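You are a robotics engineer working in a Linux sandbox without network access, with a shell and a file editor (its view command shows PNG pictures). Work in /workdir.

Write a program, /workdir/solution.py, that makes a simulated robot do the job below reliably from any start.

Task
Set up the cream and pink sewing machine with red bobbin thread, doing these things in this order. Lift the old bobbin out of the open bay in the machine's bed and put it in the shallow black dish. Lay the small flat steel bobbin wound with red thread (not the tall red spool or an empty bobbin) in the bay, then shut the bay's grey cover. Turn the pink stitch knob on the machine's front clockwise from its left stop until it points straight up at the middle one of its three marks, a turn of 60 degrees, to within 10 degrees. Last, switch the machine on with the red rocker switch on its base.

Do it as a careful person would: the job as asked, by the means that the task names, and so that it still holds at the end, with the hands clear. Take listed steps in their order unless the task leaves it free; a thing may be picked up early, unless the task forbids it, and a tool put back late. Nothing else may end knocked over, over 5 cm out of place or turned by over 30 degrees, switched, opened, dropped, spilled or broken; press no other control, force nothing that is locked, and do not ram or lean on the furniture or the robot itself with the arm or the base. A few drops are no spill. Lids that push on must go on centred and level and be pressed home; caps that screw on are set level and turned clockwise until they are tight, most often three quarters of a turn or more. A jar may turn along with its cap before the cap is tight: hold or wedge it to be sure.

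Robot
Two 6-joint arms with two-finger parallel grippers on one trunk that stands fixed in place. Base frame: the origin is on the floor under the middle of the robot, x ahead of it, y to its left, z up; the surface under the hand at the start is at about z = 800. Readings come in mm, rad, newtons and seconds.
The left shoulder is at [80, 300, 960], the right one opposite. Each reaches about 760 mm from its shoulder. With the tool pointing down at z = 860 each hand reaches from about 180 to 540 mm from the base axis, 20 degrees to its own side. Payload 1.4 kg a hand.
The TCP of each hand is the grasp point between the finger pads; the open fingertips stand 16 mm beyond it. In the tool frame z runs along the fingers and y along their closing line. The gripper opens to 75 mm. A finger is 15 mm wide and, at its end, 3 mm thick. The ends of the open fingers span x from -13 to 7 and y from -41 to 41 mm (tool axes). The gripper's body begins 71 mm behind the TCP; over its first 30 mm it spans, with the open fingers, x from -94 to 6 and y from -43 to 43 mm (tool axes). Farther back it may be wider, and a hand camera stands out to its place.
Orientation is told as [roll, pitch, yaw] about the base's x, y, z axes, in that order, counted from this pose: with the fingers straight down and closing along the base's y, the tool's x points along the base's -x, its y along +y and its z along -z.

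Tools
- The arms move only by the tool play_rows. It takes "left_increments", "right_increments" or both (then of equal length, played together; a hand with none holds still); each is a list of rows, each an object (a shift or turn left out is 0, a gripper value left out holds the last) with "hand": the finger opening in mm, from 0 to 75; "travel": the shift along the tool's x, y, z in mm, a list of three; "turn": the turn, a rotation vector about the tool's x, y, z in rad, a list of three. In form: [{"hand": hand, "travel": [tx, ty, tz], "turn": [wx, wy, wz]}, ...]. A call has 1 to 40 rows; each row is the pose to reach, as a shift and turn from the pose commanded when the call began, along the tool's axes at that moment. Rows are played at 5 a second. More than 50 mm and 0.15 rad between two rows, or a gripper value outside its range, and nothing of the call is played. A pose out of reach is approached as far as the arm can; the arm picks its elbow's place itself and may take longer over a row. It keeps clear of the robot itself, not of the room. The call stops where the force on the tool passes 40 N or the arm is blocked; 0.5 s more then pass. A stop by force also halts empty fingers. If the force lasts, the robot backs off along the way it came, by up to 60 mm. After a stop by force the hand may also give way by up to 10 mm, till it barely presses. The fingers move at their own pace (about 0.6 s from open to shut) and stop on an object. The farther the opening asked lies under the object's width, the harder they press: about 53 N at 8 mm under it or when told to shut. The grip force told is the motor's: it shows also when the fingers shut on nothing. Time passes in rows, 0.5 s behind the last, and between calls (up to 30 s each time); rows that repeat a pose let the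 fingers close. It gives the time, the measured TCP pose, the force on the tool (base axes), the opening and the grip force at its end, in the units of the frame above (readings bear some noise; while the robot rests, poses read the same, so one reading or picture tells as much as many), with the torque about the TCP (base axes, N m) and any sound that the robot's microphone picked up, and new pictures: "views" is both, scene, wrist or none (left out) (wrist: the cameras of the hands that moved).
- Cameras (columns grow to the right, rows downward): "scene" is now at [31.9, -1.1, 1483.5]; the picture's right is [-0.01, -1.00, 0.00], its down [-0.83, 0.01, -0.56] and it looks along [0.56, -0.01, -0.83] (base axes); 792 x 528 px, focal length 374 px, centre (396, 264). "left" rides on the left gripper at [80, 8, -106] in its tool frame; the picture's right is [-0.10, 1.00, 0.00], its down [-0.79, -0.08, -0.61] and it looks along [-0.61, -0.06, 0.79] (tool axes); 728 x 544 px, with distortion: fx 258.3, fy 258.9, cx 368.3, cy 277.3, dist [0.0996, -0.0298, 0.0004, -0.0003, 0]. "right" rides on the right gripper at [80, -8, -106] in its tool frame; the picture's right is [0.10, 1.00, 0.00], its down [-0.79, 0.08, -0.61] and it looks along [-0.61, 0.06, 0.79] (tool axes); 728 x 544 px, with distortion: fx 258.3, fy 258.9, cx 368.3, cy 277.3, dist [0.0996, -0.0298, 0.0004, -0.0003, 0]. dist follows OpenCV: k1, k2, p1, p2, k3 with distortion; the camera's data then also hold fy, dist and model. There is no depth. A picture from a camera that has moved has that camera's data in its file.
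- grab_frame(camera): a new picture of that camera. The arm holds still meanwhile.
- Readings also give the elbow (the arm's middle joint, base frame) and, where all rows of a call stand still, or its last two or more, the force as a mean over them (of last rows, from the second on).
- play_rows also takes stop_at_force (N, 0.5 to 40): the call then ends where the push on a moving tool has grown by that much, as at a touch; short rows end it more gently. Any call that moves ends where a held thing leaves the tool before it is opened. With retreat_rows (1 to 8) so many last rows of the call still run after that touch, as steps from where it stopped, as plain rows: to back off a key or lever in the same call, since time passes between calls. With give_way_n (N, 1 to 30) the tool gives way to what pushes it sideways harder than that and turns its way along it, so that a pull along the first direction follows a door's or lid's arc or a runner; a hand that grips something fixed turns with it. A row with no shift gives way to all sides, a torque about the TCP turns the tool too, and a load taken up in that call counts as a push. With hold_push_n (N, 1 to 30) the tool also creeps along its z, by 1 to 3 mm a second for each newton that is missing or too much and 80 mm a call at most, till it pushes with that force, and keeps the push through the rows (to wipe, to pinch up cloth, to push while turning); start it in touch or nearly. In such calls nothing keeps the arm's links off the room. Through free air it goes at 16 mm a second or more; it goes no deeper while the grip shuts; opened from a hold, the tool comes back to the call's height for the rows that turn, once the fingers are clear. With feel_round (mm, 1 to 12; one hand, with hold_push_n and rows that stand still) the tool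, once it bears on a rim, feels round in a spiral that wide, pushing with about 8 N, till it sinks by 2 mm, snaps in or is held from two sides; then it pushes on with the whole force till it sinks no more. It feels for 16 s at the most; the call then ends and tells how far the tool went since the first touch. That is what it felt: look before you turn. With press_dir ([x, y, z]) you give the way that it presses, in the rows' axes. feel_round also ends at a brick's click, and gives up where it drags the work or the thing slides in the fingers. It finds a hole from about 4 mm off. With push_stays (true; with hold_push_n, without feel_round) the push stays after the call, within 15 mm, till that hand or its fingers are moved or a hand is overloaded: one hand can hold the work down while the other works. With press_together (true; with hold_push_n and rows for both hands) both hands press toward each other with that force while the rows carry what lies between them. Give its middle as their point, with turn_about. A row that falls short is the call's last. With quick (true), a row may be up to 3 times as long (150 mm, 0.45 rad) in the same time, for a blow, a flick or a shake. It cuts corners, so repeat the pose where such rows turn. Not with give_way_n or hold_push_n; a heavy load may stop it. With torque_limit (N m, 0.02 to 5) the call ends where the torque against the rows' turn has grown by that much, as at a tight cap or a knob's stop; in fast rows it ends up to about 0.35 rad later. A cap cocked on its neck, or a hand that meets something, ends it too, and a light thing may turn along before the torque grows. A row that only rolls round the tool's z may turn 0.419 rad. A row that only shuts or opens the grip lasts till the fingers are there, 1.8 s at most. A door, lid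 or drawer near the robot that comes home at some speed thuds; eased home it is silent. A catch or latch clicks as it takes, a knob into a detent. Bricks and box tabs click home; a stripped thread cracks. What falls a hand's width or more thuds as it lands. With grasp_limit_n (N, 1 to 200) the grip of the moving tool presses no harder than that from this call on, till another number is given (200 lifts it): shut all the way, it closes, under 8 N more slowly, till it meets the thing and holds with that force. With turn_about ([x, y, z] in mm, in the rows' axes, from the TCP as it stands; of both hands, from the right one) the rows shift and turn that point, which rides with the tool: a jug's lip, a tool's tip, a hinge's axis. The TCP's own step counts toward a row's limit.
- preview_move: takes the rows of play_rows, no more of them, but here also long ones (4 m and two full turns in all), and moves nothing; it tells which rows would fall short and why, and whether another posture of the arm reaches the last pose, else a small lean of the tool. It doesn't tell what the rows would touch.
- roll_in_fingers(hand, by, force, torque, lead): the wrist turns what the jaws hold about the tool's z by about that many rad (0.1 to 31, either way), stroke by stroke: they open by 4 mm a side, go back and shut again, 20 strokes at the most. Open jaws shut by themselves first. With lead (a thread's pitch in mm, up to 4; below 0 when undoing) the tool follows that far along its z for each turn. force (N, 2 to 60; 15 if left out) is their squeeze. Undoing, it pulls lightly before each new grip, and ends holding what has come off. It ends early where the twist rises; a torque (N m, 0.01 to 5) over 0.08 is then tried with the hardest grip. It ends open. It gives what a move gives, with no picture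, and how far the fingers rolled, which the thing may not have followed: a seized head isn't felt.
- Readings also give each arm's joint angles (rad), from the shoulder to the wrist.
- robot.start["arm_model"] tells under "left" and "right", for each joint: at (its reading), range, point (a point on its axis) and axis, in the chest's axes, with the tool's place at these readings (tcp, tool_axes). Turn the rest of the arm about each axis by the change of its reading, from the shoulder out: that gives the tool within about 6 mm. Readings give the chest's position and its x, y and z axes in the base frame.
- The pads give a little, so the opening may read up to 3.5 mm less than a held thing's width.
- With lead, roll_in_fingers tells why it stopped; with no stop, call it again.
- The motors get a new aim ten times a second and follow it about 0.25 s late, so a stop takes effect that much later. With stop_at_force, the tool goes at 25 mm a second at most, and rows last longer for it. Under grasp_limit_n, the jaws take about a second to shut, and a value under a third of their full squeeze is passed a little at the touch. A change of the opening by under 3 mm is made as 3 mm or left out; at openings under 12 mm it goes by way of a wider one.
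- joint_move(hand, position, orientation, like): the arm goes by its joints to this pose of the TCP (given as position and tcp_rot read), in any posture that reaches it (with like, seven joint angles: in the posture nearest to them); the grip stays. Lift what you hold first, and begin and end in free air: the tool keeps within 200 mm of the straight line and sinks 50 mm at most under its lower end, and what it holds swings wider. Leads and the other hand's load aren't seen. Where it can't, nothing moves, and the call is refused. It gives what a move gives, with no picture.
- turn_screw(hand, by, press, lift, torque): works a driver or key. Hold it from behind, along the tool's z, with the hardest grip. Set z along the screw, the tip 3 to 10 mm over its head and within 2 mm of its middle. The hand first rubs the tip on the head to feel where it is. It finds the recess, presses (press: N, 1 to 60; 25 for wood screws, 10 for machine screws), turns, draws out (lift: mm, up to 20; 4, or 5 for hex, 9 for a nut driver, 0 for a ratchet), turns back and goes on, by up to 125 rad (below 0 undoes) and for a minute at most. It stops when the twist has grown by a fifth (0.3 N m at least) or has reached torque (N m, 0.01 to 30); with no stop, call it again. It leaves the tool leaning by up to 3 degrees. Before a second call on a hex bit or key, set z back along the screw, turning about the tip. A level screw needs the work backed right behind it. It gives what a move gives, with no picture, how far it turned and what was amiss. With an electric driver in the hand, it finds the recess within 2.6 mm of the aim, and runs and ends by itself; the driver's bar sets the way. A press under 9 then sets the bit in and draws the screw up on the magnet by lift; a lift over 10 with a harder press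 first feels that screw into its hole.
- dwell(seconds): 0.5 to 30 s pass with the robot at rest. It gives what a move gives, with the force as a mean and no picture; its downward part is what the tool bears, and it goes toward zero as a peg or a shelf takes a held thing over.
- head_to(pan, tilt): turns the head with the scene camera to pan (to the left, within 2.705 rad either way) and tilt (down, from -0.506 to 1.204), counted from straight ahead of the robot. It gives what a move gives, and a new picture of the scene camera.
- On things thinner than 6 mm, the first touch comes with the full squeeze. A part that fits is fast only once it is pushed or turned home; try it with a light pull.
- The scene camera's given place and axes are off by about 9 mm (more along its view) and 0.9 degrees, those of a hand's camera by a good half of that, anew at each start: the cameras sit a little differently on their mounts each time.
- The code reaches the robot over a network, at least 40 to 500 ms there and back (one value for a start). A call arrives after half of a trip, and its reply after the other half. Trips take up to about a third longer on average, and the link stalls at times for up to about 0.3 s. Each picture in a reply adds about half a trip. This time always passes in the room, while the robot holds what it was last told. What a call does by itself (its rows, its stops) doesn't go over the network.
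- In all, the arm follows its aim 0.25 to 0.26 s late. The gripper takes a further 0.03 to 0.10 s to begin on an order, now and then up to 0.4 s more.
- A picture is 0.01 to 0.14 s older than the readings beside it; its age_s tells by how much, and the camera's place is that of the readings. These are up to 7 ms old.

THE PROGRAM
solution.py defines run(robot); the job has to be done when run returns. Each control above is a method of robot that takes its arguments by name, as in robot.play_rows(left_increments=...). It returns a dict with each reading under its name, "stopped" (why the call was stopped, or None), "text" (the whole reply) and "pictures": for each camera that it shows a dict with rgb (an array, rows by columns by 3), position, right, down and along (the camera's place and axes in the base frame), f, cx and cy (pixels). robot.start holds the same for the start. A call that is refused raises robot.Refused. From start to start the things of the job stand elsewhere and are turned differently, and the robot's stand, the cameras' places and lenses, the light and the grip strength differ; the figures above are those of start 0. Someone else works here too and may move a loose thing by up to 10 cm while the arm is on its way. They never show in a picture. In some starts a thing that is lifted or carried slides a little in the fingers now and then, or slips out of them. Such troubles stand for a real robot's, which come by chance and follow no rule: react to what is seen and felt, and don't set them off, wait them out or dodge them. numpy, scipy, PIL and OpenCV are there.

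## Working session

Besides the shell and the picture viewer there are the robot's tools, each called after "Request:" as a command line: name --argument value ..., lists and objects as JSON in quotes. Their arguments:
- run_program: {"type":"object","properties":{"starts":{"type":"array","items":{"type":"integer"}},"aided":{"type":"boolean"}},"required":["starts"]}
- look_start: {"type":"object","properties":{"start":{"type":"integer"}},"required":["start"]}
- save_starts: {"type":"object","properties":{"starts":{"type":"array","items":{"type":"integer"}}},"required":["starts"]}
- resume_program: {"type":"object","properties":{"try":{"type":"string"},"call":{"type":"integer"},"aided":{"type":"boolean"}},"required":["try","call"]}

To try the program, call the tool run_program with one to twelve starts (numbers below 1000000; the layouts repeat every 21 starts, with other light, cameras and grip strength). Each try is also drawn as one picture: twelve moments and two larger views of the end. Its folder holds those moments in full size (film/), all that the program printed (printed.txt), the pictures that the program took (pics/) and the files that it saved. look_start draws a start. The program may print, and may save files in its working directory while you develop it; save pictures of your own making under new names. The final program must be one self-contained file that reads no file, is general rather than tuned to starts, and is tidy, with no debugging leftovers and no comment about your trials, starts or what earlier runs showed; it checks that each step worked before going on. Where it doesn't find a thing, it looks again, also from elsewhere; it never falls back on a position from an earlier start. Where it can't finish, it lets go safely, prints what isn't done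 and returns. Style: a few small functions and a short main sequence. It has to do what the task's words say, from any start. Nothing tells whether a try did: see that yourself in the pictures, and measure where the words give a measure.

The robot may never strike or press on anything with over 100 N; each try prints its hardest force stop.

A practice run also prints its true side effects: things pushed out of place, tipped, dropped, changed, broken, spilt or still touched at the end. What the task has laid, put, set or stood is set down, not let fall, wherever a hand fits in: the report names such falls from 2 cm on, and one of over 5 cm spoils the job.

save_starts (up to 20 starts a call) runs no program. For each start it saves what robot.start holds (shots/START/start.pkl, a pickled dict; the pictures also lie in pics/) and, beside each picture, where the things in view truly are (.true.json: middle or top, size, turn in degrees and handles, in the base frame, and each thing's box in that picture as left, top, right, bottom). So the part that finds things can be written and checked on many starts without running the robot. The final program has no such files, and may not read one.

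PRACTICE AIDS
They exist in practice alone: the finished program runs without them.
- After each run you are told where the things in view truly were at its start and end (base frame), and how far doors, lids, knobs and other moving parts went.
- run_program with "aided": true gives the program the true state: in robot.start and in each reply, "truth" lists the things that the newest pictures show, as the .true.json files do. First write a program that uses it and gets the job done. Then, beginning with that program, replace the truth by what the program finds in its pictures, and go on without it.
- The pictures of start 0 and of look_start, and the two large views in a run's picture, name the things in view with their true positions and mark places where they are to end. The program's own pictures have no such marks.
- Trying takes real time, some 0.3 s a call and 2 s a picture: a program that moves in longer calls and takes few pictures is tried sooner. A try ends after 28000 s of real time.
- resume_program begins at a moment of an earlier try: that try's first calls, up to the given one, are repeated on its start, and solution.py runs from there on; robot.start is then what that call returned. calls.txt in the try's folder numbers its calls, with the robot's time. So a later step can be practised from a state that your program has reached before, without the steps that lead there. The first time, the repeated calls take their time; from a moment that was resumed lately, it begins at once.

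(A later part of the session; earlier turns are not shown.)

```bash
cd /workdir && cat solution.py
```

```text
"""Fit the red bobbin to the sewing machine, set the stitch knob and switch on.

All places are in mm in the machine's frame: the origin lies on the floor under the middle
of the bobbin bay, x points into the machine's front, y to the left, z up. The arms read
their poses too roughly for this job, so before each fine move the hand camera finds the
true pose from the machine's outlines, and the move is steered by that.
"""
from collections import namedtuple
from contextlib import suppress
from itertools import chain

import cv2
import numpy as np
from numpy.linalg import inv, norm
from scipy.ndimage import gaussian_filter1d
from scipy.spatial.transform import Rotation

UP = np.array([0.0, 0.0, 1.0])
BENCH = 800.0
BENCH_X, BENCH_Y = (-290, -33), (-330, 330)  # the part of it in front of the machine
DISH_FLOOR = 804.0
BAY = np.array([0.0, 0.0, 843.0])          # middle of the bay's floor
CLEAR = np.array([-225.0, 50.0, BENCH])    # a free place on the bench
FINGER_ROOM = (-42, np.inf, np.inf)        # how near the machine the fingers can reach the bench
TIP = np.array([6.5, 0.0, 16.0])           # tool frame: the fingertips' corner next to the camera

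# Mixes of red, green and blue that are higher inside an outline than outside it.
PINK, GREEN, CREAM = (1, -1, 0), (-1, 1, 0), (0, -.3, 1.3)
PALE, GREY, LIGHT = (.9, -.2, 0), (-1, .3, 0), (.33, .33, .33)

# The machine's parts as rounded boxes: x, y and z spans, rounding, colour, and how many
# points to follow on the left, right, top and bottom outline.
PARTS = [
    ((35, 40), (87.5, 116.9), (977, 1002.3), 1, GREEN, (4, 4, 4, 4)),           # sew key
    ((38.8, 147), (66, 140.5), (939.4, 1095.2), 21.5, PINK, (10, 0, 4, 5)),     # head
    ((30, 160), (-210.8, -90.5), (865, 1005), 21, PALE, (8, 10, 0, 0)),         # pillar
    ((30, 160), (-210.8, -125), (865, 1101), 21, PALE, (0, 0, 4, 0)),           # its top
    ((41, 105), (-98, 78), (1010, 1091), 28, PALE, (0, 0, 6, 0)),               # arm
    ((45.4, 45.4), (-45, 25.4), (1018.6, 1044.7), 0, GREY, (3, 3, 5, 5)),       # display
    ((-32.8, -25), (-188.6, -172.2), (813.5, 841.8), 1, PINK, (4, 4, 3, 3)),    # rocker
    ((-25.3, 195), (30, 200.8), (801, 855), 9, CREAM, (5, 0, 0, 10)),           # base, left
    ((-25.3, 195), (-210.7, -30), (801, 855), 9, CREAM, (0, 5, 0, 10)),         # base, right
    ((-24, -24), (-29.7, 29.7), (799.7, 838.5), 0, CREAM, (0, 0, 8, 8)),        # block under the bay
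    ((-24, -24), (-29.7, 29.7), (799.7, 838.5), 0, LIGHT, (6, 6, 0, 0)),
]
KNOB, KNOB_RADIUS = np.array([22.0, -150.3, 989.8]), 19.7                       # its disc's face
HINGE = np.array([21.0, 0.0, 862.0])                                            # of the bay's cover
ROCKER = np.array([-33.0, -180.4, 837.0])                                       # its "on" half

# Corners of a shut finger (tool frame): three on its outer edge, three on its far edge.
FINGER = np.array([[5.3, 3.5, 11.5], [6.6, 6.66, -12.4], [7.7, 18.8, -44.3],
                   [6.5, 0.64, 18.5], [-7.7, -0.22, 15.7], [-44.4, 1.54, -26.9]])
# A body round the whole finger.
FINGER_HULL = np.array([[7, 3, 17], [-9, 0, 17], [7, 27, -50], [7, 28, -68],
                        [-90, 28, -68], [-85, -1, -68], [7, -1, -68]])

Outline = namedtuple("Outline", "points outward along mix")
rng = np.random.default_rng(0)


class Trouble(Exception):
    """A try at a step has gone wrong."""


# ---------------------------------------------------------------- geometry

def unit(v):
    return v / norm(v, axis=-1, keepdims=True)


def pose(rotation=np.eye(3), position=(0, 0, 0)):
    result = np.eye(4)
    result[:3, :3], result[:3, 3] = rotation, position
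    return result


def twist(x):
    """The pose of a shift x[:3] and a rotation vector x[3:]."""
    return pose(Rotation.from_rotvec(x[3:]).as_matrix(), x[:3])


def untwist(matrix):
    return np.r_[matrix[:3, 3], Rotation.from_matrix(matrix[:3, :3]).as_rotvec()]


def carry(matrix, points):
    return np.asarray(points, float) @ matrix[:3, :3].T + matrix[:3, 3]


def tool_axes(roll_pitch_yaw):
    return Rotation.from_euler("xyz", roll_pitch_yaw).as_matrix() @ np.diag([-1.0, 1.0, -1.0])


def aim(point, lean, yaw=0.0, roll=0.0, at=TIP):
    """The tool pose with the tool point `at` on `point`; lean 0 is down, 90 ahead (degrees)."""
    axes = tool_axes(np.radians([0, -lean, yaw])) @ Rotation.from_euler("z", roll, degrees=True).as_matrix()
    return pose(axes, np.asarray(point, float) - axes @ at)


def shifted(matrix, x=0.0, y=0.0, z=0.0):
    return pose(position=(x, y, z)) @ matrix


def grid(*axes):
    return np.stack(np.meshgrid(*axes, indexing="ij"), -1).reshape(-1, len(axes))


def camera_pose(picture):
    axes = np.array([picture["right"], picture["down"], picture["along"]]).T
    return pose(Rotation.from_matrix(axes).as_matrix(), picture["position"])


# ---------------------------------------------------------------- seeing

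class View:
    """A picture, its camera's pose, and the pixels that the hand leaves free."""

    def __init__(self, picture, camera):
        self.picture, self.camera = picture, camera
        self.rgb = picture["rgb"].astype(np.float32)
        self.free = np.zeros(self.rgb.shape[:2], np.uint8)
        self.free[4:-4, 4:-4] = 1
        shades = np.log(cv2.GaussianBlur(self.rgb, None, 0.6) + 25)
        self.slopes = [cv2.Sobel(shades, -1, *axis, scale=1 / 8) for axis in ((1, 0), (0, 1))]

    def project(self, points):
        p = self.picture
        c = carry(inv(self.camera), points)
        xy = c[..., :2] / np.maximum(c[..., 2:], 1e-3)
        k1, k2 = p.get("dist", (0, 0))[:2]
        r2 = np.minimum((xy ** 2).sum(-1, keepdims=True), 3.2)
        return xy * (1 + k1 * r2 + k2 * r2 ** 2) * [p["f"], p.get("fy", p["f"])] + [p["cx"], p["cy"]]

    def sample(self, pixels, image=None):
        image = self.rgb if image is None else image
        block = np.resize(np.clip(pixels, -9, 9999).astype(np.float32), (pixels.size // 256 + 1, 128, 2))
        return np.resize(cv2.remap(image, block, None, cv2.INTER_LINEAR), pixels.shape[:-1] + image.shape[2:])

    def sees(self, points):
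        return self.sample(self.project(points), self.free) > 0

    def hide(self, corners):
        """Mark the convex body with these corners as blocking the view."""
        hull = cv2.convexHull(self.project(corners).astype(np.int32))
        cv2.fillConvexPoly(self.free, hull, 0)
        cv2.polylines(self.free, [hull], True, 0, 7)

    def edginess(self, points, along):
        """How clearly the picture has an edge of any colour through these points, running this way."""
        pixels = self.project(points)
        way = unit(self.project(points + along) - pixels + 1e-9)[..., None]
        gx, gy = (self.sample(pixels, slope) for slope in self.slopes)
        across = ((gx * way[..., 1, :] - gy * way[..., 0, :]) ** 2).sum(-1)
        lengthwise = ((gx * way[..., 0, :] + gy * way[..., 1, :]) ** 2).sum(-1)
        return (across - lengthwise) / (across + lengthwise + 0.06 ** 2) * self.sample(pixels, self.free)

    def find_edges(self, outline, reach):
        """For each outline point: the nearest edge's pixel, the way across it, and if there is one."""
        pixels = self.project(outline.points)
        along = unit(self.project(outline.points + outline.along) - pixels + 1e-9)
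        across = along[:, ::-1] * [-1, 1]
        across *= np.sign(((self.project(outline.points + outline.outward) - pixels) * across).sum(1))[:, None]
        steps = np.arange(-reach - 2, reach + 2.1, 0.5)
        lines = pixels[:, None] + steps[:, None] * across[:, None]
        colours = sum(self.sample(lines + side * along[:, None]) for side in (-1.5, 0, 1.5)) / 3
        fall = -2 * gaussian_filter1d((colours * outline.mix[:, None]).sum(2), 1.6, axis=1, order=1)
        fall /= colours.mean((1, 2))[:, None] + 10
        best = (fall * np.exp(-0.35 * (steps / reach) ** 2))[:, 4:-4].argmax(1) + 4
        n = np.arange(len(best))
        for _ in range(2):
            best += np.sign(fall[n, best + 1] - fall[n, best - 1]).astype(int) * (
                np.maximum(fall[n, best + 1], fall[n, best - 1]) > fall[n, best])
        before, peak, after = fall[n, best - 1], fall[n, best], fall[n, best + 1]
        found = (peak >= np.maximum(before, after)) & (peak > 0.015) & self.sees(outline.points)
        shift = steps[best] + found * 0.25 * (before - after) / np.minimum(before - 2 * peak + after, -1e-9)
        return pixels + shift[:, None] * across, across, found


def fit_camera(view, outline_from, before, after, spread, wide=20, tries=1):
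    """Find x so that a camera at before @ twist(x) @ after sees the outline where the picture
    has it; x is expected within `spread`. Returns x and the share of the outline that fits."""
    def misses(x, edges, across, found):
        view.camera = before @ twist(x * spread) @ after
        return ((view.project(outline.points) - edges) * across).sum(1) * found

    best = (np.zeros(6), 0.0)
    for attempt in range(tries):
        x = rng.normal(size=6) * (attempt > 0)
        for reach in [r for r in (20, 14, 10, 7, 5, 4, 3, 2, 2) if r <= wide]:
            view.camera = before @ twist(x * spread) @ after
            outline = outline_from(view.camera[:3, 3])
            edges = view.find_edges(outline, reach)
            miss = misses(x, *edges)
            slope = np.stack([(misses(x + d, *edges) - miss) * 100 for d in np.eye(6) / 100], 1)
            step, scale = np.zeros(6), max(reach / 4, 0.5)
            for slack in (4, 2, 1, 1):
                weight = (scale * (1 + ((miss + slope @ step) / (scale * slack)) ** 2)) ** -2
                step = -np.linalg.solve(slope.T * weight @ slope + np.eye(6), slope.T * weight @ miss + x)
            x = x + step
        share = ((abs(misses(x, *edges)) < 1) & edges[2]).sum() / max(view.sees(outline.points).sum(), 45)
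        best = max(best, (x, share), key=lambda result: result[1])
        if share > 0.8:
            break
    view.camera = before @ twist(best[0] * spread) @ after
    return best[0] * spread, best[1]


def machine_profile():
    """Rows of y, z, outward y and z, front x, back x, rounding and colour mix."""
    rows = []
    for xs, ys, zs, rounding, mix, counts in PARTS:
        for (axis, sign), count in zip([(0, 1), (0, -1), (1, 1), (1, -1)], counts):
            low, high = (zs, ys)[axis]
            for t in np.linspace(low + rounding + 4, high - rounding - 4, count):
                place, outward = [t, t], [0, 0]
                place[axis], outward[axis] = (ys, zs)[axis][sign > 0], sign
                rows.append([*place, *outward, *xs, rounding, *mix])
    for angle in np.radians(np.arange(0, 360, 20)):
        outward = np.array([np.cos(angle), np.sin(angle)])
        rows.append([*(KNOB[1:] + KNOB_RADIUS * outward), *outward, KNOB[0], 30, 1, *PINK])
    return np.array(rows, float)


def machine_outline(eye, profile=machine_profile()):
    """The machine's outline as seen from `eye`."""
    outward = np.c_[np.zeros(len(profile)), profile[:, 2:4]]
    along = np.cross(outward, [1, 0, 0])
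    front, back, rounding = profile[:, 4:7].T
    side_shows = ((eye[1:] - profile[:, :2]) * profile[:, 2:4]).sum(1) > 0
    core = np.c_[np.where(side_shows, back - rounding, front + rounding), profile[:, :2]]
    core -= rounding[:, None] * outward
    grazing = unit(np.cross(along, core - eye))
    grazing *= np.sign((grazing * outward).sum(1))[:, None]
    return Outline(core + rounding[:, None] * grazing, grazing, along, profile[:, 7:])


def finger_outline(gap):
    """The open fingers' outline in the tool frame."""
    rows = []
    for side in (1, -1):
        corners = (FINGER + [0, gap / 2, 0]) * [1, side, 1]
        for a, b, count, outward in [(1, 0, 8, side), (2, 1, 10, side), (4, 5, 10, -side)]:
            edge = corners[b] - corners[a]
            rows += [[corners[a] + t * edge, [0, outward, 0], unit(edge)] for t in np.linspace(.15, .85, count)]
        rows += [[(corners[0] + corners[3]) / 2, [1, 0, 1], [0, 1, 0]]] * 2
    points, outward, along = np.array(rows, float).transpose(1, 0, 2)
    return Outline(points, outward, along, -np.tile(LIGHT, (len(rows), 1)))


def fit_machine(view):
    """Fit the machine in a head camera view, starting from the blobs that may be its pink head.
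    Puts the view in the machine's frame and returns that frame, or None."""
    camera, head = view.camera, np.array([70.0, 103.0, 1040.0])
    places, colours = top_view(view, (300, 950), (-500, 700), head[2])
    red, green, blue = np.moveaxis(colours / (colours.sum(2, keepdims=True) + 10), 2, 0)
    count, labels = cv2.connectedComponents(np.uint8((red - green > 0.15) & (blue - green > 0.02)))
    best = (0.0, camera)
    for blob in sorted((labels == i for i in range(1, count)), key=np.sum)[:-4:-1]:
        for yaw in (0, 0.25, -0.25):
            if best[0] < 0.6:
                guess = twist(np.r_[places[blob].mean(0), 0, 0, yaw])
                _, share = fit_camera(view, machine_outline, pose(position=head), inv(guess) @ camera,
                                      np.array([15, 15, 8, .015, .015, .07]), tries=8)
                best = max(best, (share, view.camera), key=lambda result: result[0])
    share, view.camera = best
    bay = camera @ inv(view.camera) @ pose(position=BAY)
    return twist(np.r_[bay[:2, 3], 0, 0, 0, untwist(bay)[5]]) if share > 0.45 else None


def top_view(view, x_span, y_span, z):
    """The picture laid on a level plane in cells of 3 mm: their places and colours."""
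    xs, ys = np.arange(*x_span, 3.0), np.arange(*y_span, 3.0)
    places = grid(xs, ys, [z]).reshape(len(xs), len(ys), 3)
    return places, view.sample(view.project(places))


def black_patches(view):
    """Places on the bench, how deep each lies in a black patch, and which of them are not black."""
    places, colours = top_view(view, BENCH_X, BENCH_Y, BENCH + 7)
    seen, light = view.sees(places), colours.max(2)
    black = seen & (light < 0.5 * np.median(light[seen])) if seen.any() else seen
    patches = cv2.morphologyEx(np.pad(np.uint8(black), 9), cv2.MORPH_CLOSE, np.ones((13, 13), np.uint8))
    return places, 3 * cv2.distanceTransform(patches, cv2.DIST_L2, 5)[9:-9, 9:-9], seen & ~black


def find_dish(view):
    """The middle of the widest black patch on the bench, or None."""
    places, depth, _ = black_patches(view)
    return np.r_[places[depth > depth.max() - 6].mean(0)[:2], DISH_FLOOR] if depth.max() > 30 else None


def find_in_dish(view):
    """The place of a bright thing in the dish, or None."""
    places, depth, bright = black_patches(view)
    inside = bright & (depth > 12)
    return places[inside].mean(0) if depth.max() > 30 and inside.sum() > 12 else None


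def on_bobbins(view, middles, marks, axis=UP):
    """Points on bobbins, given by angle from the near side, radius and distance along the axis
    toward the camera; and the way round the bobbin at each."""
    angle, radius, height = marks.T[:, :, None]
< truncated lines 303-452 >
...ly = self.robot.play_rows(**self.rows(commands, **({} if hand is None else {"hand": hand})), **options)
        self.take(reply)
        self.command = self.read if reply["stopped"] or "out of reach" in reply["text"] else commands[-1]
        if self.holding and self.gap < 6:
            self.holding = False
            raise Trouble("the bobbin slipped out of the fingers")
        return reply

    def glide(self, command, pace=19.0, **options):
        """Go straight to a commanded pose at this many mm a row, easing in and out."""
        x = untwist(inv(self.command) @ command)
        count = int(min(37, np.ceil(max(norm(x[:3]) / pace, norm(x[3:]) / 0.085, 0.1))))
        t = np.minimum(np.arange(1, count + 3) / count, 1)
        t -= 0.3 * np.sin(2 * np.pi * t) / (2 * np.pi)
        return self.play([self.command @ twist(x * share) for share in t], **options)

    def go(self, target, **options):
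        """Move to a tool pose; the joints' friction leaves the tool up to a centimetre off it."""
        return self.glide(self.command_for(target), **options)

    def nudge(self, target, **options):
        """Move to a pose, aiming past it by as much as the tool now lags, to make up for that friction."""
        lag = untwist(inv(self.read) @ self.command)
        return self.glide(self.command_for(target) @ twist(lag * 25 / max(norm(lag[:3]), 25)), **options)

    def advance(self, target):
        """Nudge, but stop pushing if something holds the tool up. Returns whether the way was free."""
        self.nudge(target)
        if norm(self.command[:3, 3] - self.read[:3, 3]) < 28:
            return True
        self.glide(self.read)
        return False

    def settle(self, target, within):
        for _ in range(8):
            if np.all(abs(carry(target, TIP) - self.tip) < within) or not self.advance(target):
                break

    def creep(self, target, step=6.0):
        """Go to a pose in short steps, each of which makes up for the last one's miss."""
        way = carry(target, TIP) - self.tip
        way *= abs(way) > 0.4 * norm(way)
        for left in np.linspace(1, 0, int(norm(way) / step) + 2)[1:]:
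            if not self.advance(shifted(target, *-left * way)):
                break

    def grip(self, gap, force=200):
        self.play([self.command] * 2, hand=gap, grasp_limit_n=force)

    def picture(self):
        return self.play([self.command], views="wrist")["pictures"][self.side]

    def calibrate(self):
        """Find how the camera sits on the hand, from the open fingers in its picture."""
        view, outline = View(self.picture(), self.mount), finger_outline(self.gap)
        _, share = fit_camera(view, lambda eye: outline, self.mount, np.eye(4),
                              np.array([3, 3, 5.5, .005, .005, .005]), tries=6)
        if share > 0.7:
            self.mount = view.camera
        return share > 0.7

    def look(self, strict=True):
        """Take a picture and correct the tool's pose by the machine's outline in it."""
        view = View(self.picture(), self.mount)
        for side in (1, -1):
            view.hide((FINGER_HULL + [0, self.gap / 2, 0]) * [1, side, 1])
        view.hide(grid([9, -90], [-44, 44], [-57, -110]))
        near, far = np.array([4, 4, 4, .015, .015, .015]), np.array([14, 14, 14, .05, .05, .05])
        for spread, wide, tries in [(near, 10, 10), (far, 20, 80)][not self.located:]:
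            x, share = fit_camera(view, machine_outline, self.pose, self.mount, spread, wide, tries)
            if share > 0.62:
                self.error, self.located = self.error @ twist(x), True
                return view
        if strict:
            raise Trouble("the hand camera could not make out the machine")
        view.camera = self.pose @ self.mount
        return view

    def back_off(self):
        """Rise clear of the bay and the things on the bench, then draw back from the machine."""
        if self.tip[2] < 875:
            self.creep(shifted(self.pose, z=878 - self.tip[2]), 6 if self.tip[0] > -25 else 40)
        if self.tip[0] > -60:
            self.nudge(shifted(self.pose, x=-70 - self.tip[0]))


# ---------------------------------------------------------------- the job

def get_ready(robot, left, right):
    """Lift the hands out of the head camera's way; find the machine, and return the dish."""
    for arm, y in [(right, -430), (left, 330)]:
        for lean, z in [(42, 930), (60, 980), (25, 960)]:
            arm.go(aim([340, y, z], lean), hand=75)
            if arm.calibrate():
                break
    for pan, tilt in [(0.05, 0.9), (0.35, 0.8), (-0.3, 0.8), (0.05, 0.6)]:
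        picture = robot.head_to(pan=pan, tilt=tilt)["pictures"]["scene"]
        view = View(picture, camera_pose(picture))
        home = fit_machine(view)
        if home is not None:
            for arm in (left, right):
                arm.home = home
                view.hide(carry(arm.pose, grid([-100, 110], [-60, 60], [-200, 20])))
            return find_dish(view)
    raise Trouble("the sewing machine was not found")


def in_bay(spot):
    return spot[2] > 830


def pose_over(arm, spot):
    """A pose with the fingertips on this spot, leaning so that the arm has room to spare."""
    attitudes = [(lean, 0) for lean in range(38, 57, 3)] if in_bay(spot) else (
        [(38, 0), (38, -20), (42, -40)] + [(lean, 0) for lean in range(33, 0, -5)])
    for spare in (1, 0.3):
        for lean, yaw in attitudes:
            target = aim(spot, lean, yaw)
            if arm.reaches([shifted(target, z=50), shifted(target, 25 * spare, -10 * spare, 35),
                            shifted(target, -15 * spare)]):
                return target
    raise Trouble("the arm does not reach the place")


def look_in_bay(arm):
    over_bay = pose_over(arm, BAY)
    if not arm.located or arm.tip[0] < -100:
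        arm.go(shifted(over_bay, x=-100, z=100), hand=34)
        arm.look()
    arm.go(shifted(over_bay, x=-30, z=100), hand=34)
    return find_in_bay(arm.look())


def search(arm, find):
    """Look for a thing on the bench from one place after another, yielding each sighting."""
    for x, y, lean, yaw in [(-190, 0, 40, 0), (-240, 70, 25, -45), (-240, -100, 25, -45),
                            (-150, -170, 40, -20), (-240, 240, 25, -45), (-150, 150, 40, 0)]:
        arm.go(aim([x, y, 900], lean, yaw))
        if (spot := find(arm.look(strict=False))) is not None:
            yield spot


def hover(arm, find, first=None):
    """Come down over a loose thing, finding it anew from each height in case it is moved.
    Returns the pose that has the fingertips on it, or None."""
    for spot in chain([first], search(arm, find)):
        for _ in range(3):
            if spot is None:
                break
            target = pose_over(arm, np.minimum(spot, FINGER_ROOM))
            for move, rise in [(arm.go, 45 if arm.holding else 65), (arm.nudge, 32)]:
                move(shifted(target, z=rise))
                before, spot = spot, find(arm.look(strict=False))
                if spot is None or norm(spot - before) > 20:
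                    break
                target = shifted(target, *np.minimum(spot, FINGER_ROOM) - carry(target, TIP))
            else:
                return target
            arm.go(shifted(target, x=-10, z=85))
            spot = find(arm.look(strict=False))
    return None


def enter_bay(arm, spot):
    target = pose_over(arm, np.clip(spot, BAY - [4, 4, 0], BAY + [6, 4, 0]) + [1, 0, 1.5])
    arm.go(shifted(target, x=-45, z=48))
    arm.look()
    arm.nudge(shifted(target, z=36))
    for _ in range(2):
        arm.look()
        arm.settle(shifted(target, z=30), within=(1.5, 1.2, 7))
    arm.creep(target)
    arm.settle(target, within=(4, 4, 2.5))


def pinch_bobbin(arm):
    arm.grip(0, force=20)
    if not 8 < arm.gap < 25:
        arm.grip(33)
        raise Trouble("the fingers missed the bobbin")
    arm.holding = True


def pick_from_bay(arm, foot):
    enter_bay(arm, foot)
    pinch_bobbin(arm)
    arm.back_off()


def pick_from_bench(arm, target):
    target = shifted(target, z=2.5)
    arm.grip(34)                               # narrow, to keep off whatever lies beside it
    arm.settle(shifted(target, z=27), within=(2, 2, 8))
    arm.creep(target)
    arm.settle(target, within=(4, 6, 2))
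    pinch_bobbin(arm)
    arm.go(shifted(arm.pose, x=-8, z=50))


def fetch(arm, red):
    """Pick up a bobbin that does not lie flat in the bay. Returns whether it lay flat on the bench."""
    arm.grip(45)
    for on_rim in (False, True):
        if (target := hover(arm, lambda view: find_on_bench(view, red, on_rim))) is not None:
            pick_from_bench(arm, target)
            return not on_rim
    look_in_bay(arm)
    pick_from_bay(arm, BAY)                    # all that is left is that it stands askew in there
    return False


def let_go(arm):
    arm.holding = False
    arm.grip(33)
    arm.back_off()


def set_down(arm, target):
    arm.creep(shifted(target, z=2), step=8)
    arm.settle(shifted(target, z=2), within=(15, 15, 3))
    let_go(arm)


def lay_flat(arm):
    """Let go of a bobbin that was picked up on its rim, tilted so far that it settles on its face."""
    lean = np.degrees(np.arccos(-arm.pose[2, 2]))
    target = aim(CLEAR, lean - 50) if arm.gap > 15 else aim(CLEAR, 45, -90, -90)
    arm.go(aim(CLEAR + 50 * UP, 25))
    arm.look(strict=False)
    arm.go(shifted(target, z=40))
    arm.creep(shifted(target, z=4), step=8)
    arm.holding = False
    arm.grip(40)
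    arm.go(arm.pose @ pose(position=(0, 0, -60)))


def stow_old_bobbin(arm, dish):
    if not arm.holding:
        if (foot := look_in_bay(arm)) is not None:
            pick_from_bay(arm, foot)
        elif next(search(arm, find_in_dish), None) is not None:
            return
        else:
            fetch(arm, red=False)
    if (target := hover(arm, find_dish, dish)) is None:
        raise Trouble("the dish was not found")
    set_down(arm, target)
    if find_in_dish(arm.look(strict=False)) is None:
        raise Trouble("the old bobbin is not in the dish")


def fit_red_bobbin(arm):
    if not arm.holding:
        if look_in_bay(arm) is not None:
            return
        if not fetch(arm, red=True):
            lay_flat(arm)
            raise Trouble("the red bobbin had to be laid flat first")
    arm.go(shifted(pose_over(arm, BAY), x=-70, z=25))
    enter_bay(arm, BAY + [1.5, 0, 0])
    let_go(arm)
    if look_in_bay(arm) is None:
        raise Trouble("the red bobbin does not lie in the bay")


def look_at_cover(arm):
    arm.go(aim([-50, 0, 945], 48), hand=50)
    return cover_angle(arm.look())


def pull_cover(arm, angle):
    """Take the upright cover by the sides of its tab and swing it more than half shut."""
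    def on_tab(angle):
        return aim(HINGE + [54, 0, 1.5] @ cover_axes(angle), 65, at=(2, 0, 9.5))

    arm.go(shifted(on_tab(angle), x=-35), hand=34)
    for _ in range(2):
        arm.look()
        arm.settle(shifted(on_tab(angle), x=-22), within=(3, 2, 2.5))
    arm.grip(68)
    arm.creep(on_tab(angle))
    arm.settle(on_tab(angle), within=(2, 3, 1.5))
    arm.grip(0, force=10)
    if arm.gap > 30:
        for part in range(angle - 8, 25, -8):
            arm.nudge(on_tab(part))
        arm.glide(arm.read)
    arm.grip(68)
    arm.nudge(shifted(arm.pose, x=-35, z=10))
    arm.go(shifted(arm.pose, z=45))


def press_cover(arm):
    """Ease the half-shut cover home with the fingertips."""
    target = aim([-8, 0, 862], 55)
    arm.go(shifted(target, z=62), hand=0)
    arm.creep(shifted(target, z=20), step=7)
    for z in (12, 4, -2, -6):
        arm.nudge(shifted(target, z=z), pace=0.6)
    arm.go(shifted(target, z=45))


def shut_cover(arm):
    angle = look_at_cover(arm)
    if angle > 50:
        pull_cover(arm, angle)
    press_cover(arm)
    if look_at_cover(arm) > 2:
        raise Trouble("the cover is not shut")


def turn_knob(arm):
    def on_knob(x, roll):
        return aim([x, *KNOB[1:]], 90, roll=roll, at=(0, 0, 16))

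    def look_at_knob():
        arm.go(on_knob(-35, 0), hand=56)
        return knob_angle(arm.look())

    arm.go(aim([-130, -200, 980], 60), hand=30)
    arm.look()
    angle = look_at_knob()
    arm.go(on_knob(-12, angle), hand=30)
    for _ in range(2):
        arm.look()
        arm.settle(on_knob(-2, angle), within=(3, 1.2, 1.5))
    arm.creep(on_knob(14, angle))
    arm.grip(0, force=15)
    if arm.gap > 4:
        arm.glide(arm.command @ twist([0, 0, -2, 0, 0, np.radians(-angle)]))
    arm.grip(56)
    arm.creep(shifted(arm.pose, x=-18))
    if abs(look_at_knob()) > 6:
        raise Trouble("the knob does not point straight up")


def switch_on(arm):
    target = aim(ROCKER, 45, at=(-7.7, 0, 15.7))
    arm.go(shifted(target, x=-60, z=60), hand=0)
    arm.look()
    arm.go(shifted(target, x=-25))
    for _ in range(2):
        arm.look()
        arm.settle(shifted(target, x=-14), within=(3, 1.5, 2))
    arm.creep(shifted(target, x=-4))
    pressed = shifted(target, x=2, z=3)        # aimed upward too, as the wrist gives way downward
    for _ in range(7):
        if "click" in arm.nudge(pressed)["text"]:
            break
    arm.nudge(pressed)                         # the click may come just before the rocker snaps over
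    arm.go(shifted(target, x=-30, z=8))
    arm.go(shifted(target, x=-90, y=-95, z=70))
    if not display_lit(arm.look()):
        raise Trouble("the machine's display stays dark")


def park(arm):
    """Take the hand clear of the machine; a bobbin still in it goes on the bench first."""
    if arm.located:
        arm.back_off()
        if arm.holding:
            arm.go(aim(CLEAR + 50 * UP, 25))
            set_down(arm, aim(CLEAR, 25))
        arm.go(aim([-200, 250 if arm.side == "left" else -330, 950], 45))


def persist(step, arm, *args):
    """Do a step, starting it afresh after trouble."""
    for tries_left in range(7, -1, -1):
        try:
            return step(arm, *args)
        except Trouble as trouble:
            if not tries_left:
                raise
            print("Trying again:", trouble)
            with suppress(Trouble):
                arm.back_off()


def run(robot):
    left, right = Arm(robot, "left"), Arm(robot, "right")
    to_do = ["put the old bobbin in the dish", "lay the red bobbin in the bay", "shut the cover",
             "clear the left hand", "turn the stitch knob", "switch on", "clear the right hand"]
    try:
        dish = get_ready(robot, left, right)
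        for step in [(stow_old_bobbin, left, dish), (fit_red_bobbin, left), (shut_cover, left), (park, left),
                     (turn_knob, right), (switch_on, right), (park, right)]:
            persist(*step)
            to_do.pop(0)
    except (Trouble, robot.Refused) as trouble:
        print(f"Stopped because {trouble}. Not done: {', '.join(to_do)}.")
        for arm in (left, right):
            with suppress(Trouble, robot.Refused):
                park(arm)
```

View /workdir/dev/bay_021.png

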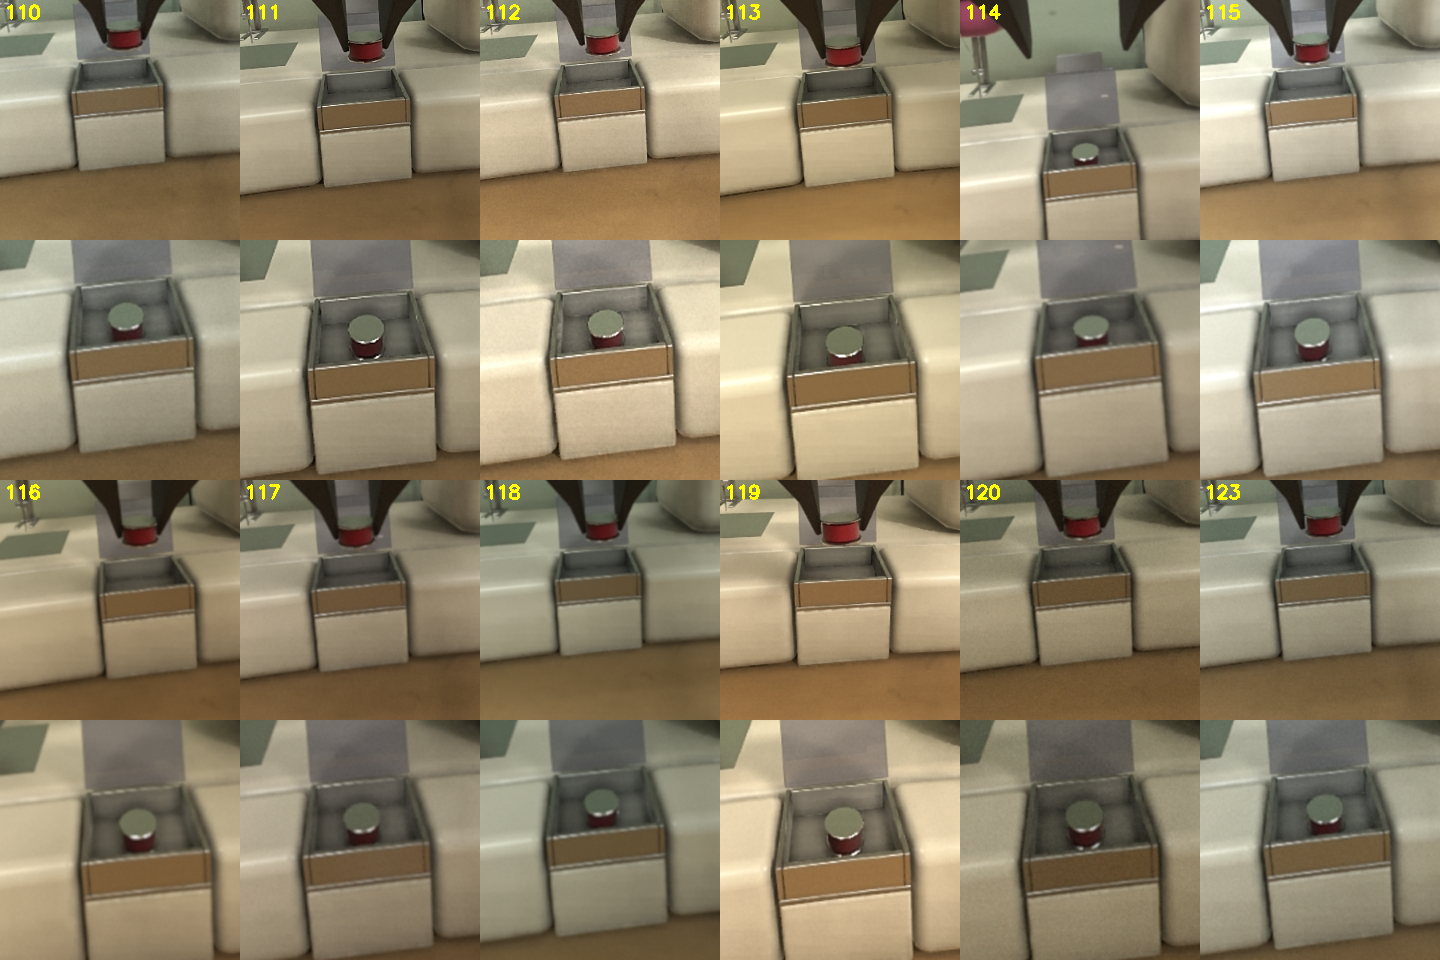

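```bash
cd /workdir && sed -n 300,455p solution.py; ls runs/021_start114 runs/021_start114/pics; cat runs/021_start114/printed.txt
```

```text
    """Points on bobbins, given by angle from the near side, radius and distance along the axis
    toward the camera; and the way round the bobbin at each."""
    angle, radius, height = marks.T[:, :, None]
    to_eye = view.camera[:3, 3] - middles[:, None]
    axis = axis * np.sign(to_eye @ axis + 1e-9)[..., None]
    side = unit(np.cross(axis, to_eye))
    outward = np.cross(side, axis) * np.cos(np.radians(angle)) + side * np.sin(np.radians(angle))
    return middles[:, None] + outward * radius + axis * height, np.cross(axis, outward)


def all_of(*parts):
    """A score that is high only where each part of an outline shows."""
    means = np.array([part.mean(-1) for part in parts])
    return (means.mean(0) + means.min(0)) / 2


def thread_pixels(view, red, bench):
    """A mask of the pixels that may show red thread, or else grey thread against this bench."""
    light = view.rgb.sum(2)
    reddish = view.rgb @ [1, -2, 1] > 0.13 * light + 2
    if red:
        return np.float32(reddish)
    warmth = np.float32(view.rgb @ [1, 0, -1] / (light + 10))
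    wood = np.percentile(view.sample(view.project(bench), np.dstack([warmth, light])), 70, axis=0)
    black = cv2.erode(np.uint8(light < 0.35 * wood[1]), np.ones((5, 5)))
    return np.float32((warmth < 0.75 * wood[0]) & (cv2.dilate(black | reddish, np.ones((23, 23))) == 0))


def bobbin_likeness(view, middles, axis, thread, red):
    """How well a bobbin in each of these places explains the picture. On its rim, its face
    mirrors the bench and hardly shows. Red above it speaks for the tall spool."""
    arcs = [grid(np.linspace(68, 292, 12), [10.5], [5.5]), grid(range(-50, 51, 20), [10], [4.5]),
            grid(range(-70, 71, 20), [8.5], [-4.7])]
    far, near, bottom = (view.edginess(*on_bobbins(view, middles, arc, axis)) for arc in arcs)
    if axis[2]:
        edges = all_of(*np.split(far, 3, 1), near, bottom)
    else:
        edges = 0.7 * all_of(*np.split(near, 2, 1), *np.split(bottom, 2, 1)) + 0.3 * far.mean(1)
    band, _ = on_bobbins(view, middles, grid([-30, 0, 30], [8.5], [-3.7, -2.2, -0.7, 1.3]), axis)
    wound = view.sample(view.project(band), thread).reshape(len(middles), 3, -1).mean(1).max(1)
    above = view.sample(view.project(middles + 24 * UP), thread) * red
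    return edges - np.maximum(1 - wound, above) ** 2


def find_on_bench(view, red, on_rim):
    """The foot of the red or the grey bobbin, lying flat or standing on its rim, or None."""
    axes = [np.array([np.cos(a), np.sin(a), 0]) for a in np.radians(range(0, 180, 15))] if on_rim else [UP]
    height = 10.5 if on_rim else 5.0
    middles = grid(np.arange(*BENCH_X, 1.5), np.arange(*BENCH_Y, 1.5), [BENCH + height + 0.7])
    middles = middles[view.sees(middles) & (unit(view.camera[:3, 3] - middles)[:, 2] > 0.3)]
    if len(middles):
        thread = thread_pixels(view, red, middles)
        middles = middles[view.sample(view.project(middles), cv2.dilate(thread, np.ones((15, 15)))) > 0]
    if not len(middles):
        return None
    scores = np.array([bobbin_likeness(view, middles, axis, thread, red) for axis in axes])
    best = (0.35, None)
    for _ in range(4):
        i, j = np.unravel_index(scores.argmax(), scores.shape)
        scores[:, norm(middles - middles[j], axis=1) < 6] = -1
        ray = unit(middles[j] - view.camera[:3, 3])
        across = unit(np.cross(ray, UP))
        shifts = grid(np.arange(-14, 15), *[np.arange(-2, 2.1, 0.4)] * 2) @ [ray, across, np.cross(across, ray)]
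        likeness = bobbin_likeness(view, middles[j] + shifts, axes[i], thread, red) - 0.002 * shifts[:, 2] ** 2
        if likeness.max() > best[0]:
            best = (likeness.max(), middles[j] + np.average(shifts, 0, np.exp(40 * likeness)) - height * UP)
    return best[1]


def find_in_bay(view):
    """The foot of the bobbin that lies flat in the bay, or None. Its steel top mirrors the
    room and so is greener than the grey bay."""
    feet = BAY + grid(np.arange(-11, 11.1, 0.5), np.arange(-16, 16.1, 0.5), [0])
    inside, rim, outside = (on_bobbins(view, feet, grid(np.arange(-34, 315, 22.5), [radius], [10.8]))
                            for radius in (7.5, 10.4, 13))
    green = cv2.GaussianBlur(np.float32(view.rgb @ [-1, 2, -1] / (view.rgb.sum(2) + 10)), None, 1)
    contrast = view.sample(view.project(inside[0]), green) - view.sample(view.project(outside[0]), green)
    likeness = 0.6 * all_of(*np.split(np.clip(contrast / 0.06, -1, 1), 4, 1)) + 0.4 * view.edginess(*rim).mean(1)
    return feet[likeness.argmax()] if likeness.max() > 0.36 else None


def cover_axes(angle):
    """From the hinge to the tab, along the hinge, and out of the cover's top."""
    return Rotation.from_euler("y", angle, degrees=True).apply(np.diag([-1.0, 1.0, 1.0]))


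def cover_angle(view):
    """How far the bay's cover stands open, in degrees, by the outlines of its tab and its plate."""
    edges = [(grid([60], range(-16, 17, 4), [0, 3.5]), 1), (grid([49, 53, 57], [-19.3, 19.3], [2]), 0),
             (grid([46], [-28, -25, -22, 22, 25, 28], [-1]), 1), (grid(range(15, 44, 4), [-30, 30], [-1]), 0)]

    def likeness(angle):
        axes, hinges = cover_axes(angle), HINGE + grid([0], [-1, 0, 1], [0])[:, None]
        return all_of(*(view.edginess(hinges + points @ axes, axes[way]) for points, way in edges)).max()
    return np.clip(max(range(-3, 106), key=likeness), 0, 100)


def knob_angle(view):
    """Where the white line on the knob's ridge points, in degrees clockwise from straight up."""
    def contrast(angle):
        axes = Rotation.from_euler("x", angle, degrees=True).as_matrix()
        points = KNOB + grid([-12], [-2.4, 0, 2.4], range(7, 17)) @ axes.T
        left, middle, right = view.sample(view.project(points))[:, 1].reshape(3, -1)
        return (middle - np.maximum(left, right)).mean()
    return max(range(-70, 71), key=contrast)


def display_lit(view):
    """Whether the display shows its dark digit."""
    points = grid([45.4], range(-22, 3), range(1023, 1041))
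    light = view.sample(view.project(points)).sum(1)
    return view.sees(points).mean() > 0.8 and np.percentile(light, 10) < 0.65 * np.percentile(light, 80)


# ---------------------------------------------------------------- moving

class Arm:
    """One arm, moved by true tool poses in the machine's frame."""

    def __init__(self, robot, side):
        self.robot, self.side = robot, side
        self.home = np.eye(4)                  # the machine's frame in the base frame
        self.error = np.eye(4)                 # the true tool pose in the frame of the read one
        self.located = self.holding = False
        self.take(robot.start)
        self.command = self.read
        self.mount = inv(self.read) @ camera_pose(robot.start["pictures"][side])

    def take(self, reply):
        self.read = pose(tool_axes(reply[self.side + "_tcp_rot"]), reply[self.side + "_position"])
        self.gap = reply[self.side + "_finger_gap"]

    @property
    def pose(self):
        return inv(self.home) @ self.read @ self.error

    @property
    def tip(self):
        return carry(self.pose, TIP)

    def command_for(self, target):
        return self.home @ target @ inv(self.error)

    def rows(self, commands, **hand):
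        shifts = [untwist(inv(self.command) @ command) for command in commands]
        rows = [{"travel": x[:3].tolist(), "turn": x[3:].tolist(), **hand} for x in shifts]
        return {self.side + "_increments": rows}

    def reaches(self, targets):
        return "short" not in self.robot.preview_move(**self.rows(map(self.command_for, targets)))["text"]

    def play(self, commands, hand=None, **options):
        reply = self.robot.play_rows(**self.rows(commands, **({} if hand is None else {"hand": hand})), **options)
        self.take(reply)
        self.command = self.read if reply["stopped"] or "out of reach" in reply["text"] else commands[-1]
        if self.holding and self.gap < 6:
runs/021_start114:
calls.txt
film
film.png
pics
printed.txt
solution.py

runs/021_start114/pics:
000_left.json
000_left.png
000_right.json
000_right.png
000_scene.json
000_scene.png
002_right.json
002_right.png
005_left.json
005_left.png
006_scene.json
006_scene.png
010_left.json
010_left.png
012_left.json
012_left.png
016_left.json
016_left.png
019_left.json
019_left.png
021_left.json
021_left.png
043_left.json
043_left.png
045_left.json
045_left.png
055_left.json
055_left.png
059_left.json
059_left.png
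062_left.json
062_left.png
066_left.json
066_left.png
069_left.json
069_left.png
072_left.json
072_left.png
089_left.json
089_left.png
092_left.json
092_left.png
095_left.json
095_left.png
114_left.json
114_left.png
117_left.json
117_left.png
119_left.json
119_left.png
122_left.json
122_left.png
161_left.json
161_left.png
164_left.json
164_left.png
167_left.json
167_left.png
171_left.json
171_left.png
211_left.json
211_left.png
216_right.json
216_right.png
218_right.json
218_right.png
220_right.json
220_right.png
223_right.json
223_right.png
243_right.json
243_right.png
245_right.json
245_right.png
247_right.json
247_right.png
251_right.json
251_right.png
259_right.json
259_right.png
Trying again: the cover is not shut
```

```bash
cd /workdir && python - <<'E'
import cv2,numpy as np
T=[]
for n in (117,119,122,161,164,167,171,211):
    im=cv2.imread(f'runs/021_start114/pics/{n:03d}_left.png')[0:360,190:550]
    im=cv2.rotate(im,cv2.ROTATE_180).copy()
    cv2.putText(im,str(n),(4,18),0,.6,(0,255,255),2);T.append(im)
cv2.imwrite('dev/c114.png',np.vstack([np.hstack(T[:4]),np.hstack(T[4:])]))
E
sed -n 112,215p runs/021_start114/calls.txt | cut -c1-260
```

```text
112 174.7 s play_rows
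113 176.1 s play_rows
114 177.5 s play_rows
115 179.1 s play_rows
116 180.7 s play_rows
117 182.6 s play_rows
118 184.4 s play_rows
119 185.8 s play_rows
120 187.3 s play_rows
121 188.8 s play_rows
122 190.2 s play_rows
123 191.7 s play_rows
124 193.1 s play_rows
125 194.5 s play_rows
126 199.1 s play_rows
127 203.0 s play_rows
128 206.3 s play_rows
129 208.5 s play_rows
130 210.6 s play_rows
131 212.4 s play_rows
132 213.5 s play_rows
133 215.4 s play_rows
134 217.1 s play_rows
135 218.1 s play_rows
136 220.4 s play_rows
137 221.4 s play_rows
138 223.1 s play_rows
139 224.5 s play_rows
140 226.0 s play_rows
141 227.0 s play_rows
142 228.7 s play_rows
143 230.2 s play_rows
144 231.6 s play_rows
145 233.0 s play_rows
146 234.5 s play_rows
147 235.9 s play_rows
148 239.2 s play_rows
149 241.1 s play_rows
150 242.5 s play_rows
151 243.9 s play_rows
152 245.4 s play_rows
153 246.8 s play_rows
154 248.3 s play_rows
155 249.8 s play_rows
156 251.2 s play_rows
157 252.7 s play_rows
158 254.3 s play_rows
159 255.7 s play_rows
160 257.4 s play_rows
161 259.2 s play_rows
162 261.0 s play_rows
163 262.4 s play_rows
164 263.9 s play_rows
165 265.3 s play_rows
166 266.8 s play_rows
167 268.2 s play_rows
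168 269.6 s play_rows
169 271.0 s play_rows
170 275.3 s play_rows
171 278.9 s play_rows
172 283.4 s play_rows
173 285.8 s play_rows
174 287.9 s play_rows
175 289.7 s play_rows
176 290.7 s play_rows
177 292.6 s play_rows
178 296.9 s play_rows
179 301.3 s play_rows
180 302.4 s play_rows
181 305.5 s play_rows
182 306.5 s play_rows
183 310.4 s play_rows
184 311.5 s play_rows
185 314.5 s play_rows
186 315.9 s play_rows
187 317.0 s play_rows
188 318.7 s play_rows
189 320.3 s play_rows
190 321.7 s play_rows
191 323.1 s play_rows
192 324.6 s play_rows
193 326.0 s play_rows
194 327.5 s play_rows
195 328.9 s play_rows
196 330.4 s play_rows
197 333.0 s play_rows
198 336.6 s play_rows
199 338.2 s play_rows
200 339.7 s play_rows
201 341.2 s play_rows
202 342.7 s play_rows
203 344.1 s play_rows
204 345.9 s play_rows
205 347.1 s play_rows
206 350.4 s play_rows
207 351.5 s play_rows
208 354.0 s play_rows
209 355.1 s play_rows
210 356.7 s play_rows
211 358.2 s play_rows
212 359.2 s play_rows
213 360.9 s play_rows
214 362.3 s play_rows
215 363.7 s play_rows
```

View /workdir/dev/c114.png

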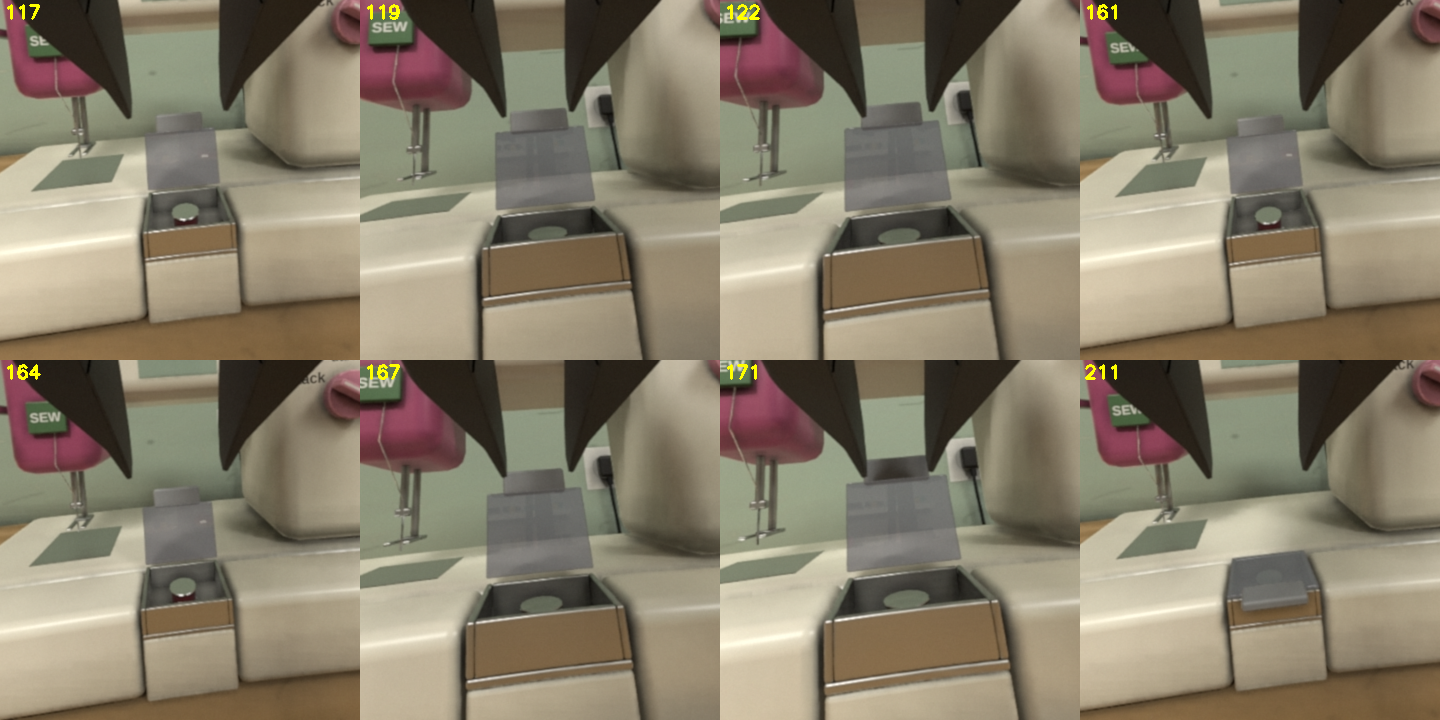

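```bash
cd /workdir && ls dev | head -100; cat dev/build.sh; echo ----; cat dev/final.sh; echo ----; cat dev/log*.py 2>/dev/null | head -120; cp solution.py dev/final_021.py
```

```text
a.png
b.png
ba.pkl
ba.py
bay_020.png
bay_021.png
baym.py
build.sh
c114.png
core.py
core_v1.py
core_v2.py
core_v3.py
core_v4.py
core_v5.py
core_v6.py
crop.py
drop.py
ds.py
ds2.pkl
ds2.py
e1.py
e2.py
e3.py
e4.py
e5.py
e6.py
fb.py
final.sh
final_020.py
find.py
hand.pkl
hand.py
handfit.py
kin.py
lag.png
ld.py
lib.py
m0.png
m1.png
mfit.py
mont.py
mviews.py
pm.py
r23.pkl
sm.py
t1.py
t10.py
t11.py
t12.py
t13.py
t14.py
t15.py
t16.py
t17.py
t18.py
t19.py
t2.py
t20.py
t21.py
t22.py
t23.py
t24.py
t25.py
t26.py
t3.py
t4.py
t5.py
t6.py
t7.py
t8.py
t9.py
tab.py
views.py
vis.py
wrap.py
xs.pkl
cd /workdir; cat dev/core.py dev/wrap.py > solution.py; python -c "import ast;ast.parse(open('solution.py').read())"; date
----
cd /workdir; grep -v '^SC = \[\]$\|^ *SC\.append(' dev/core.py > solution.py; python -c "import ast;ast.parse(open('solution.py').read())"; grep -n "SC" solution.py; wc -l solution.py; md5sum solution.py; date
----
```

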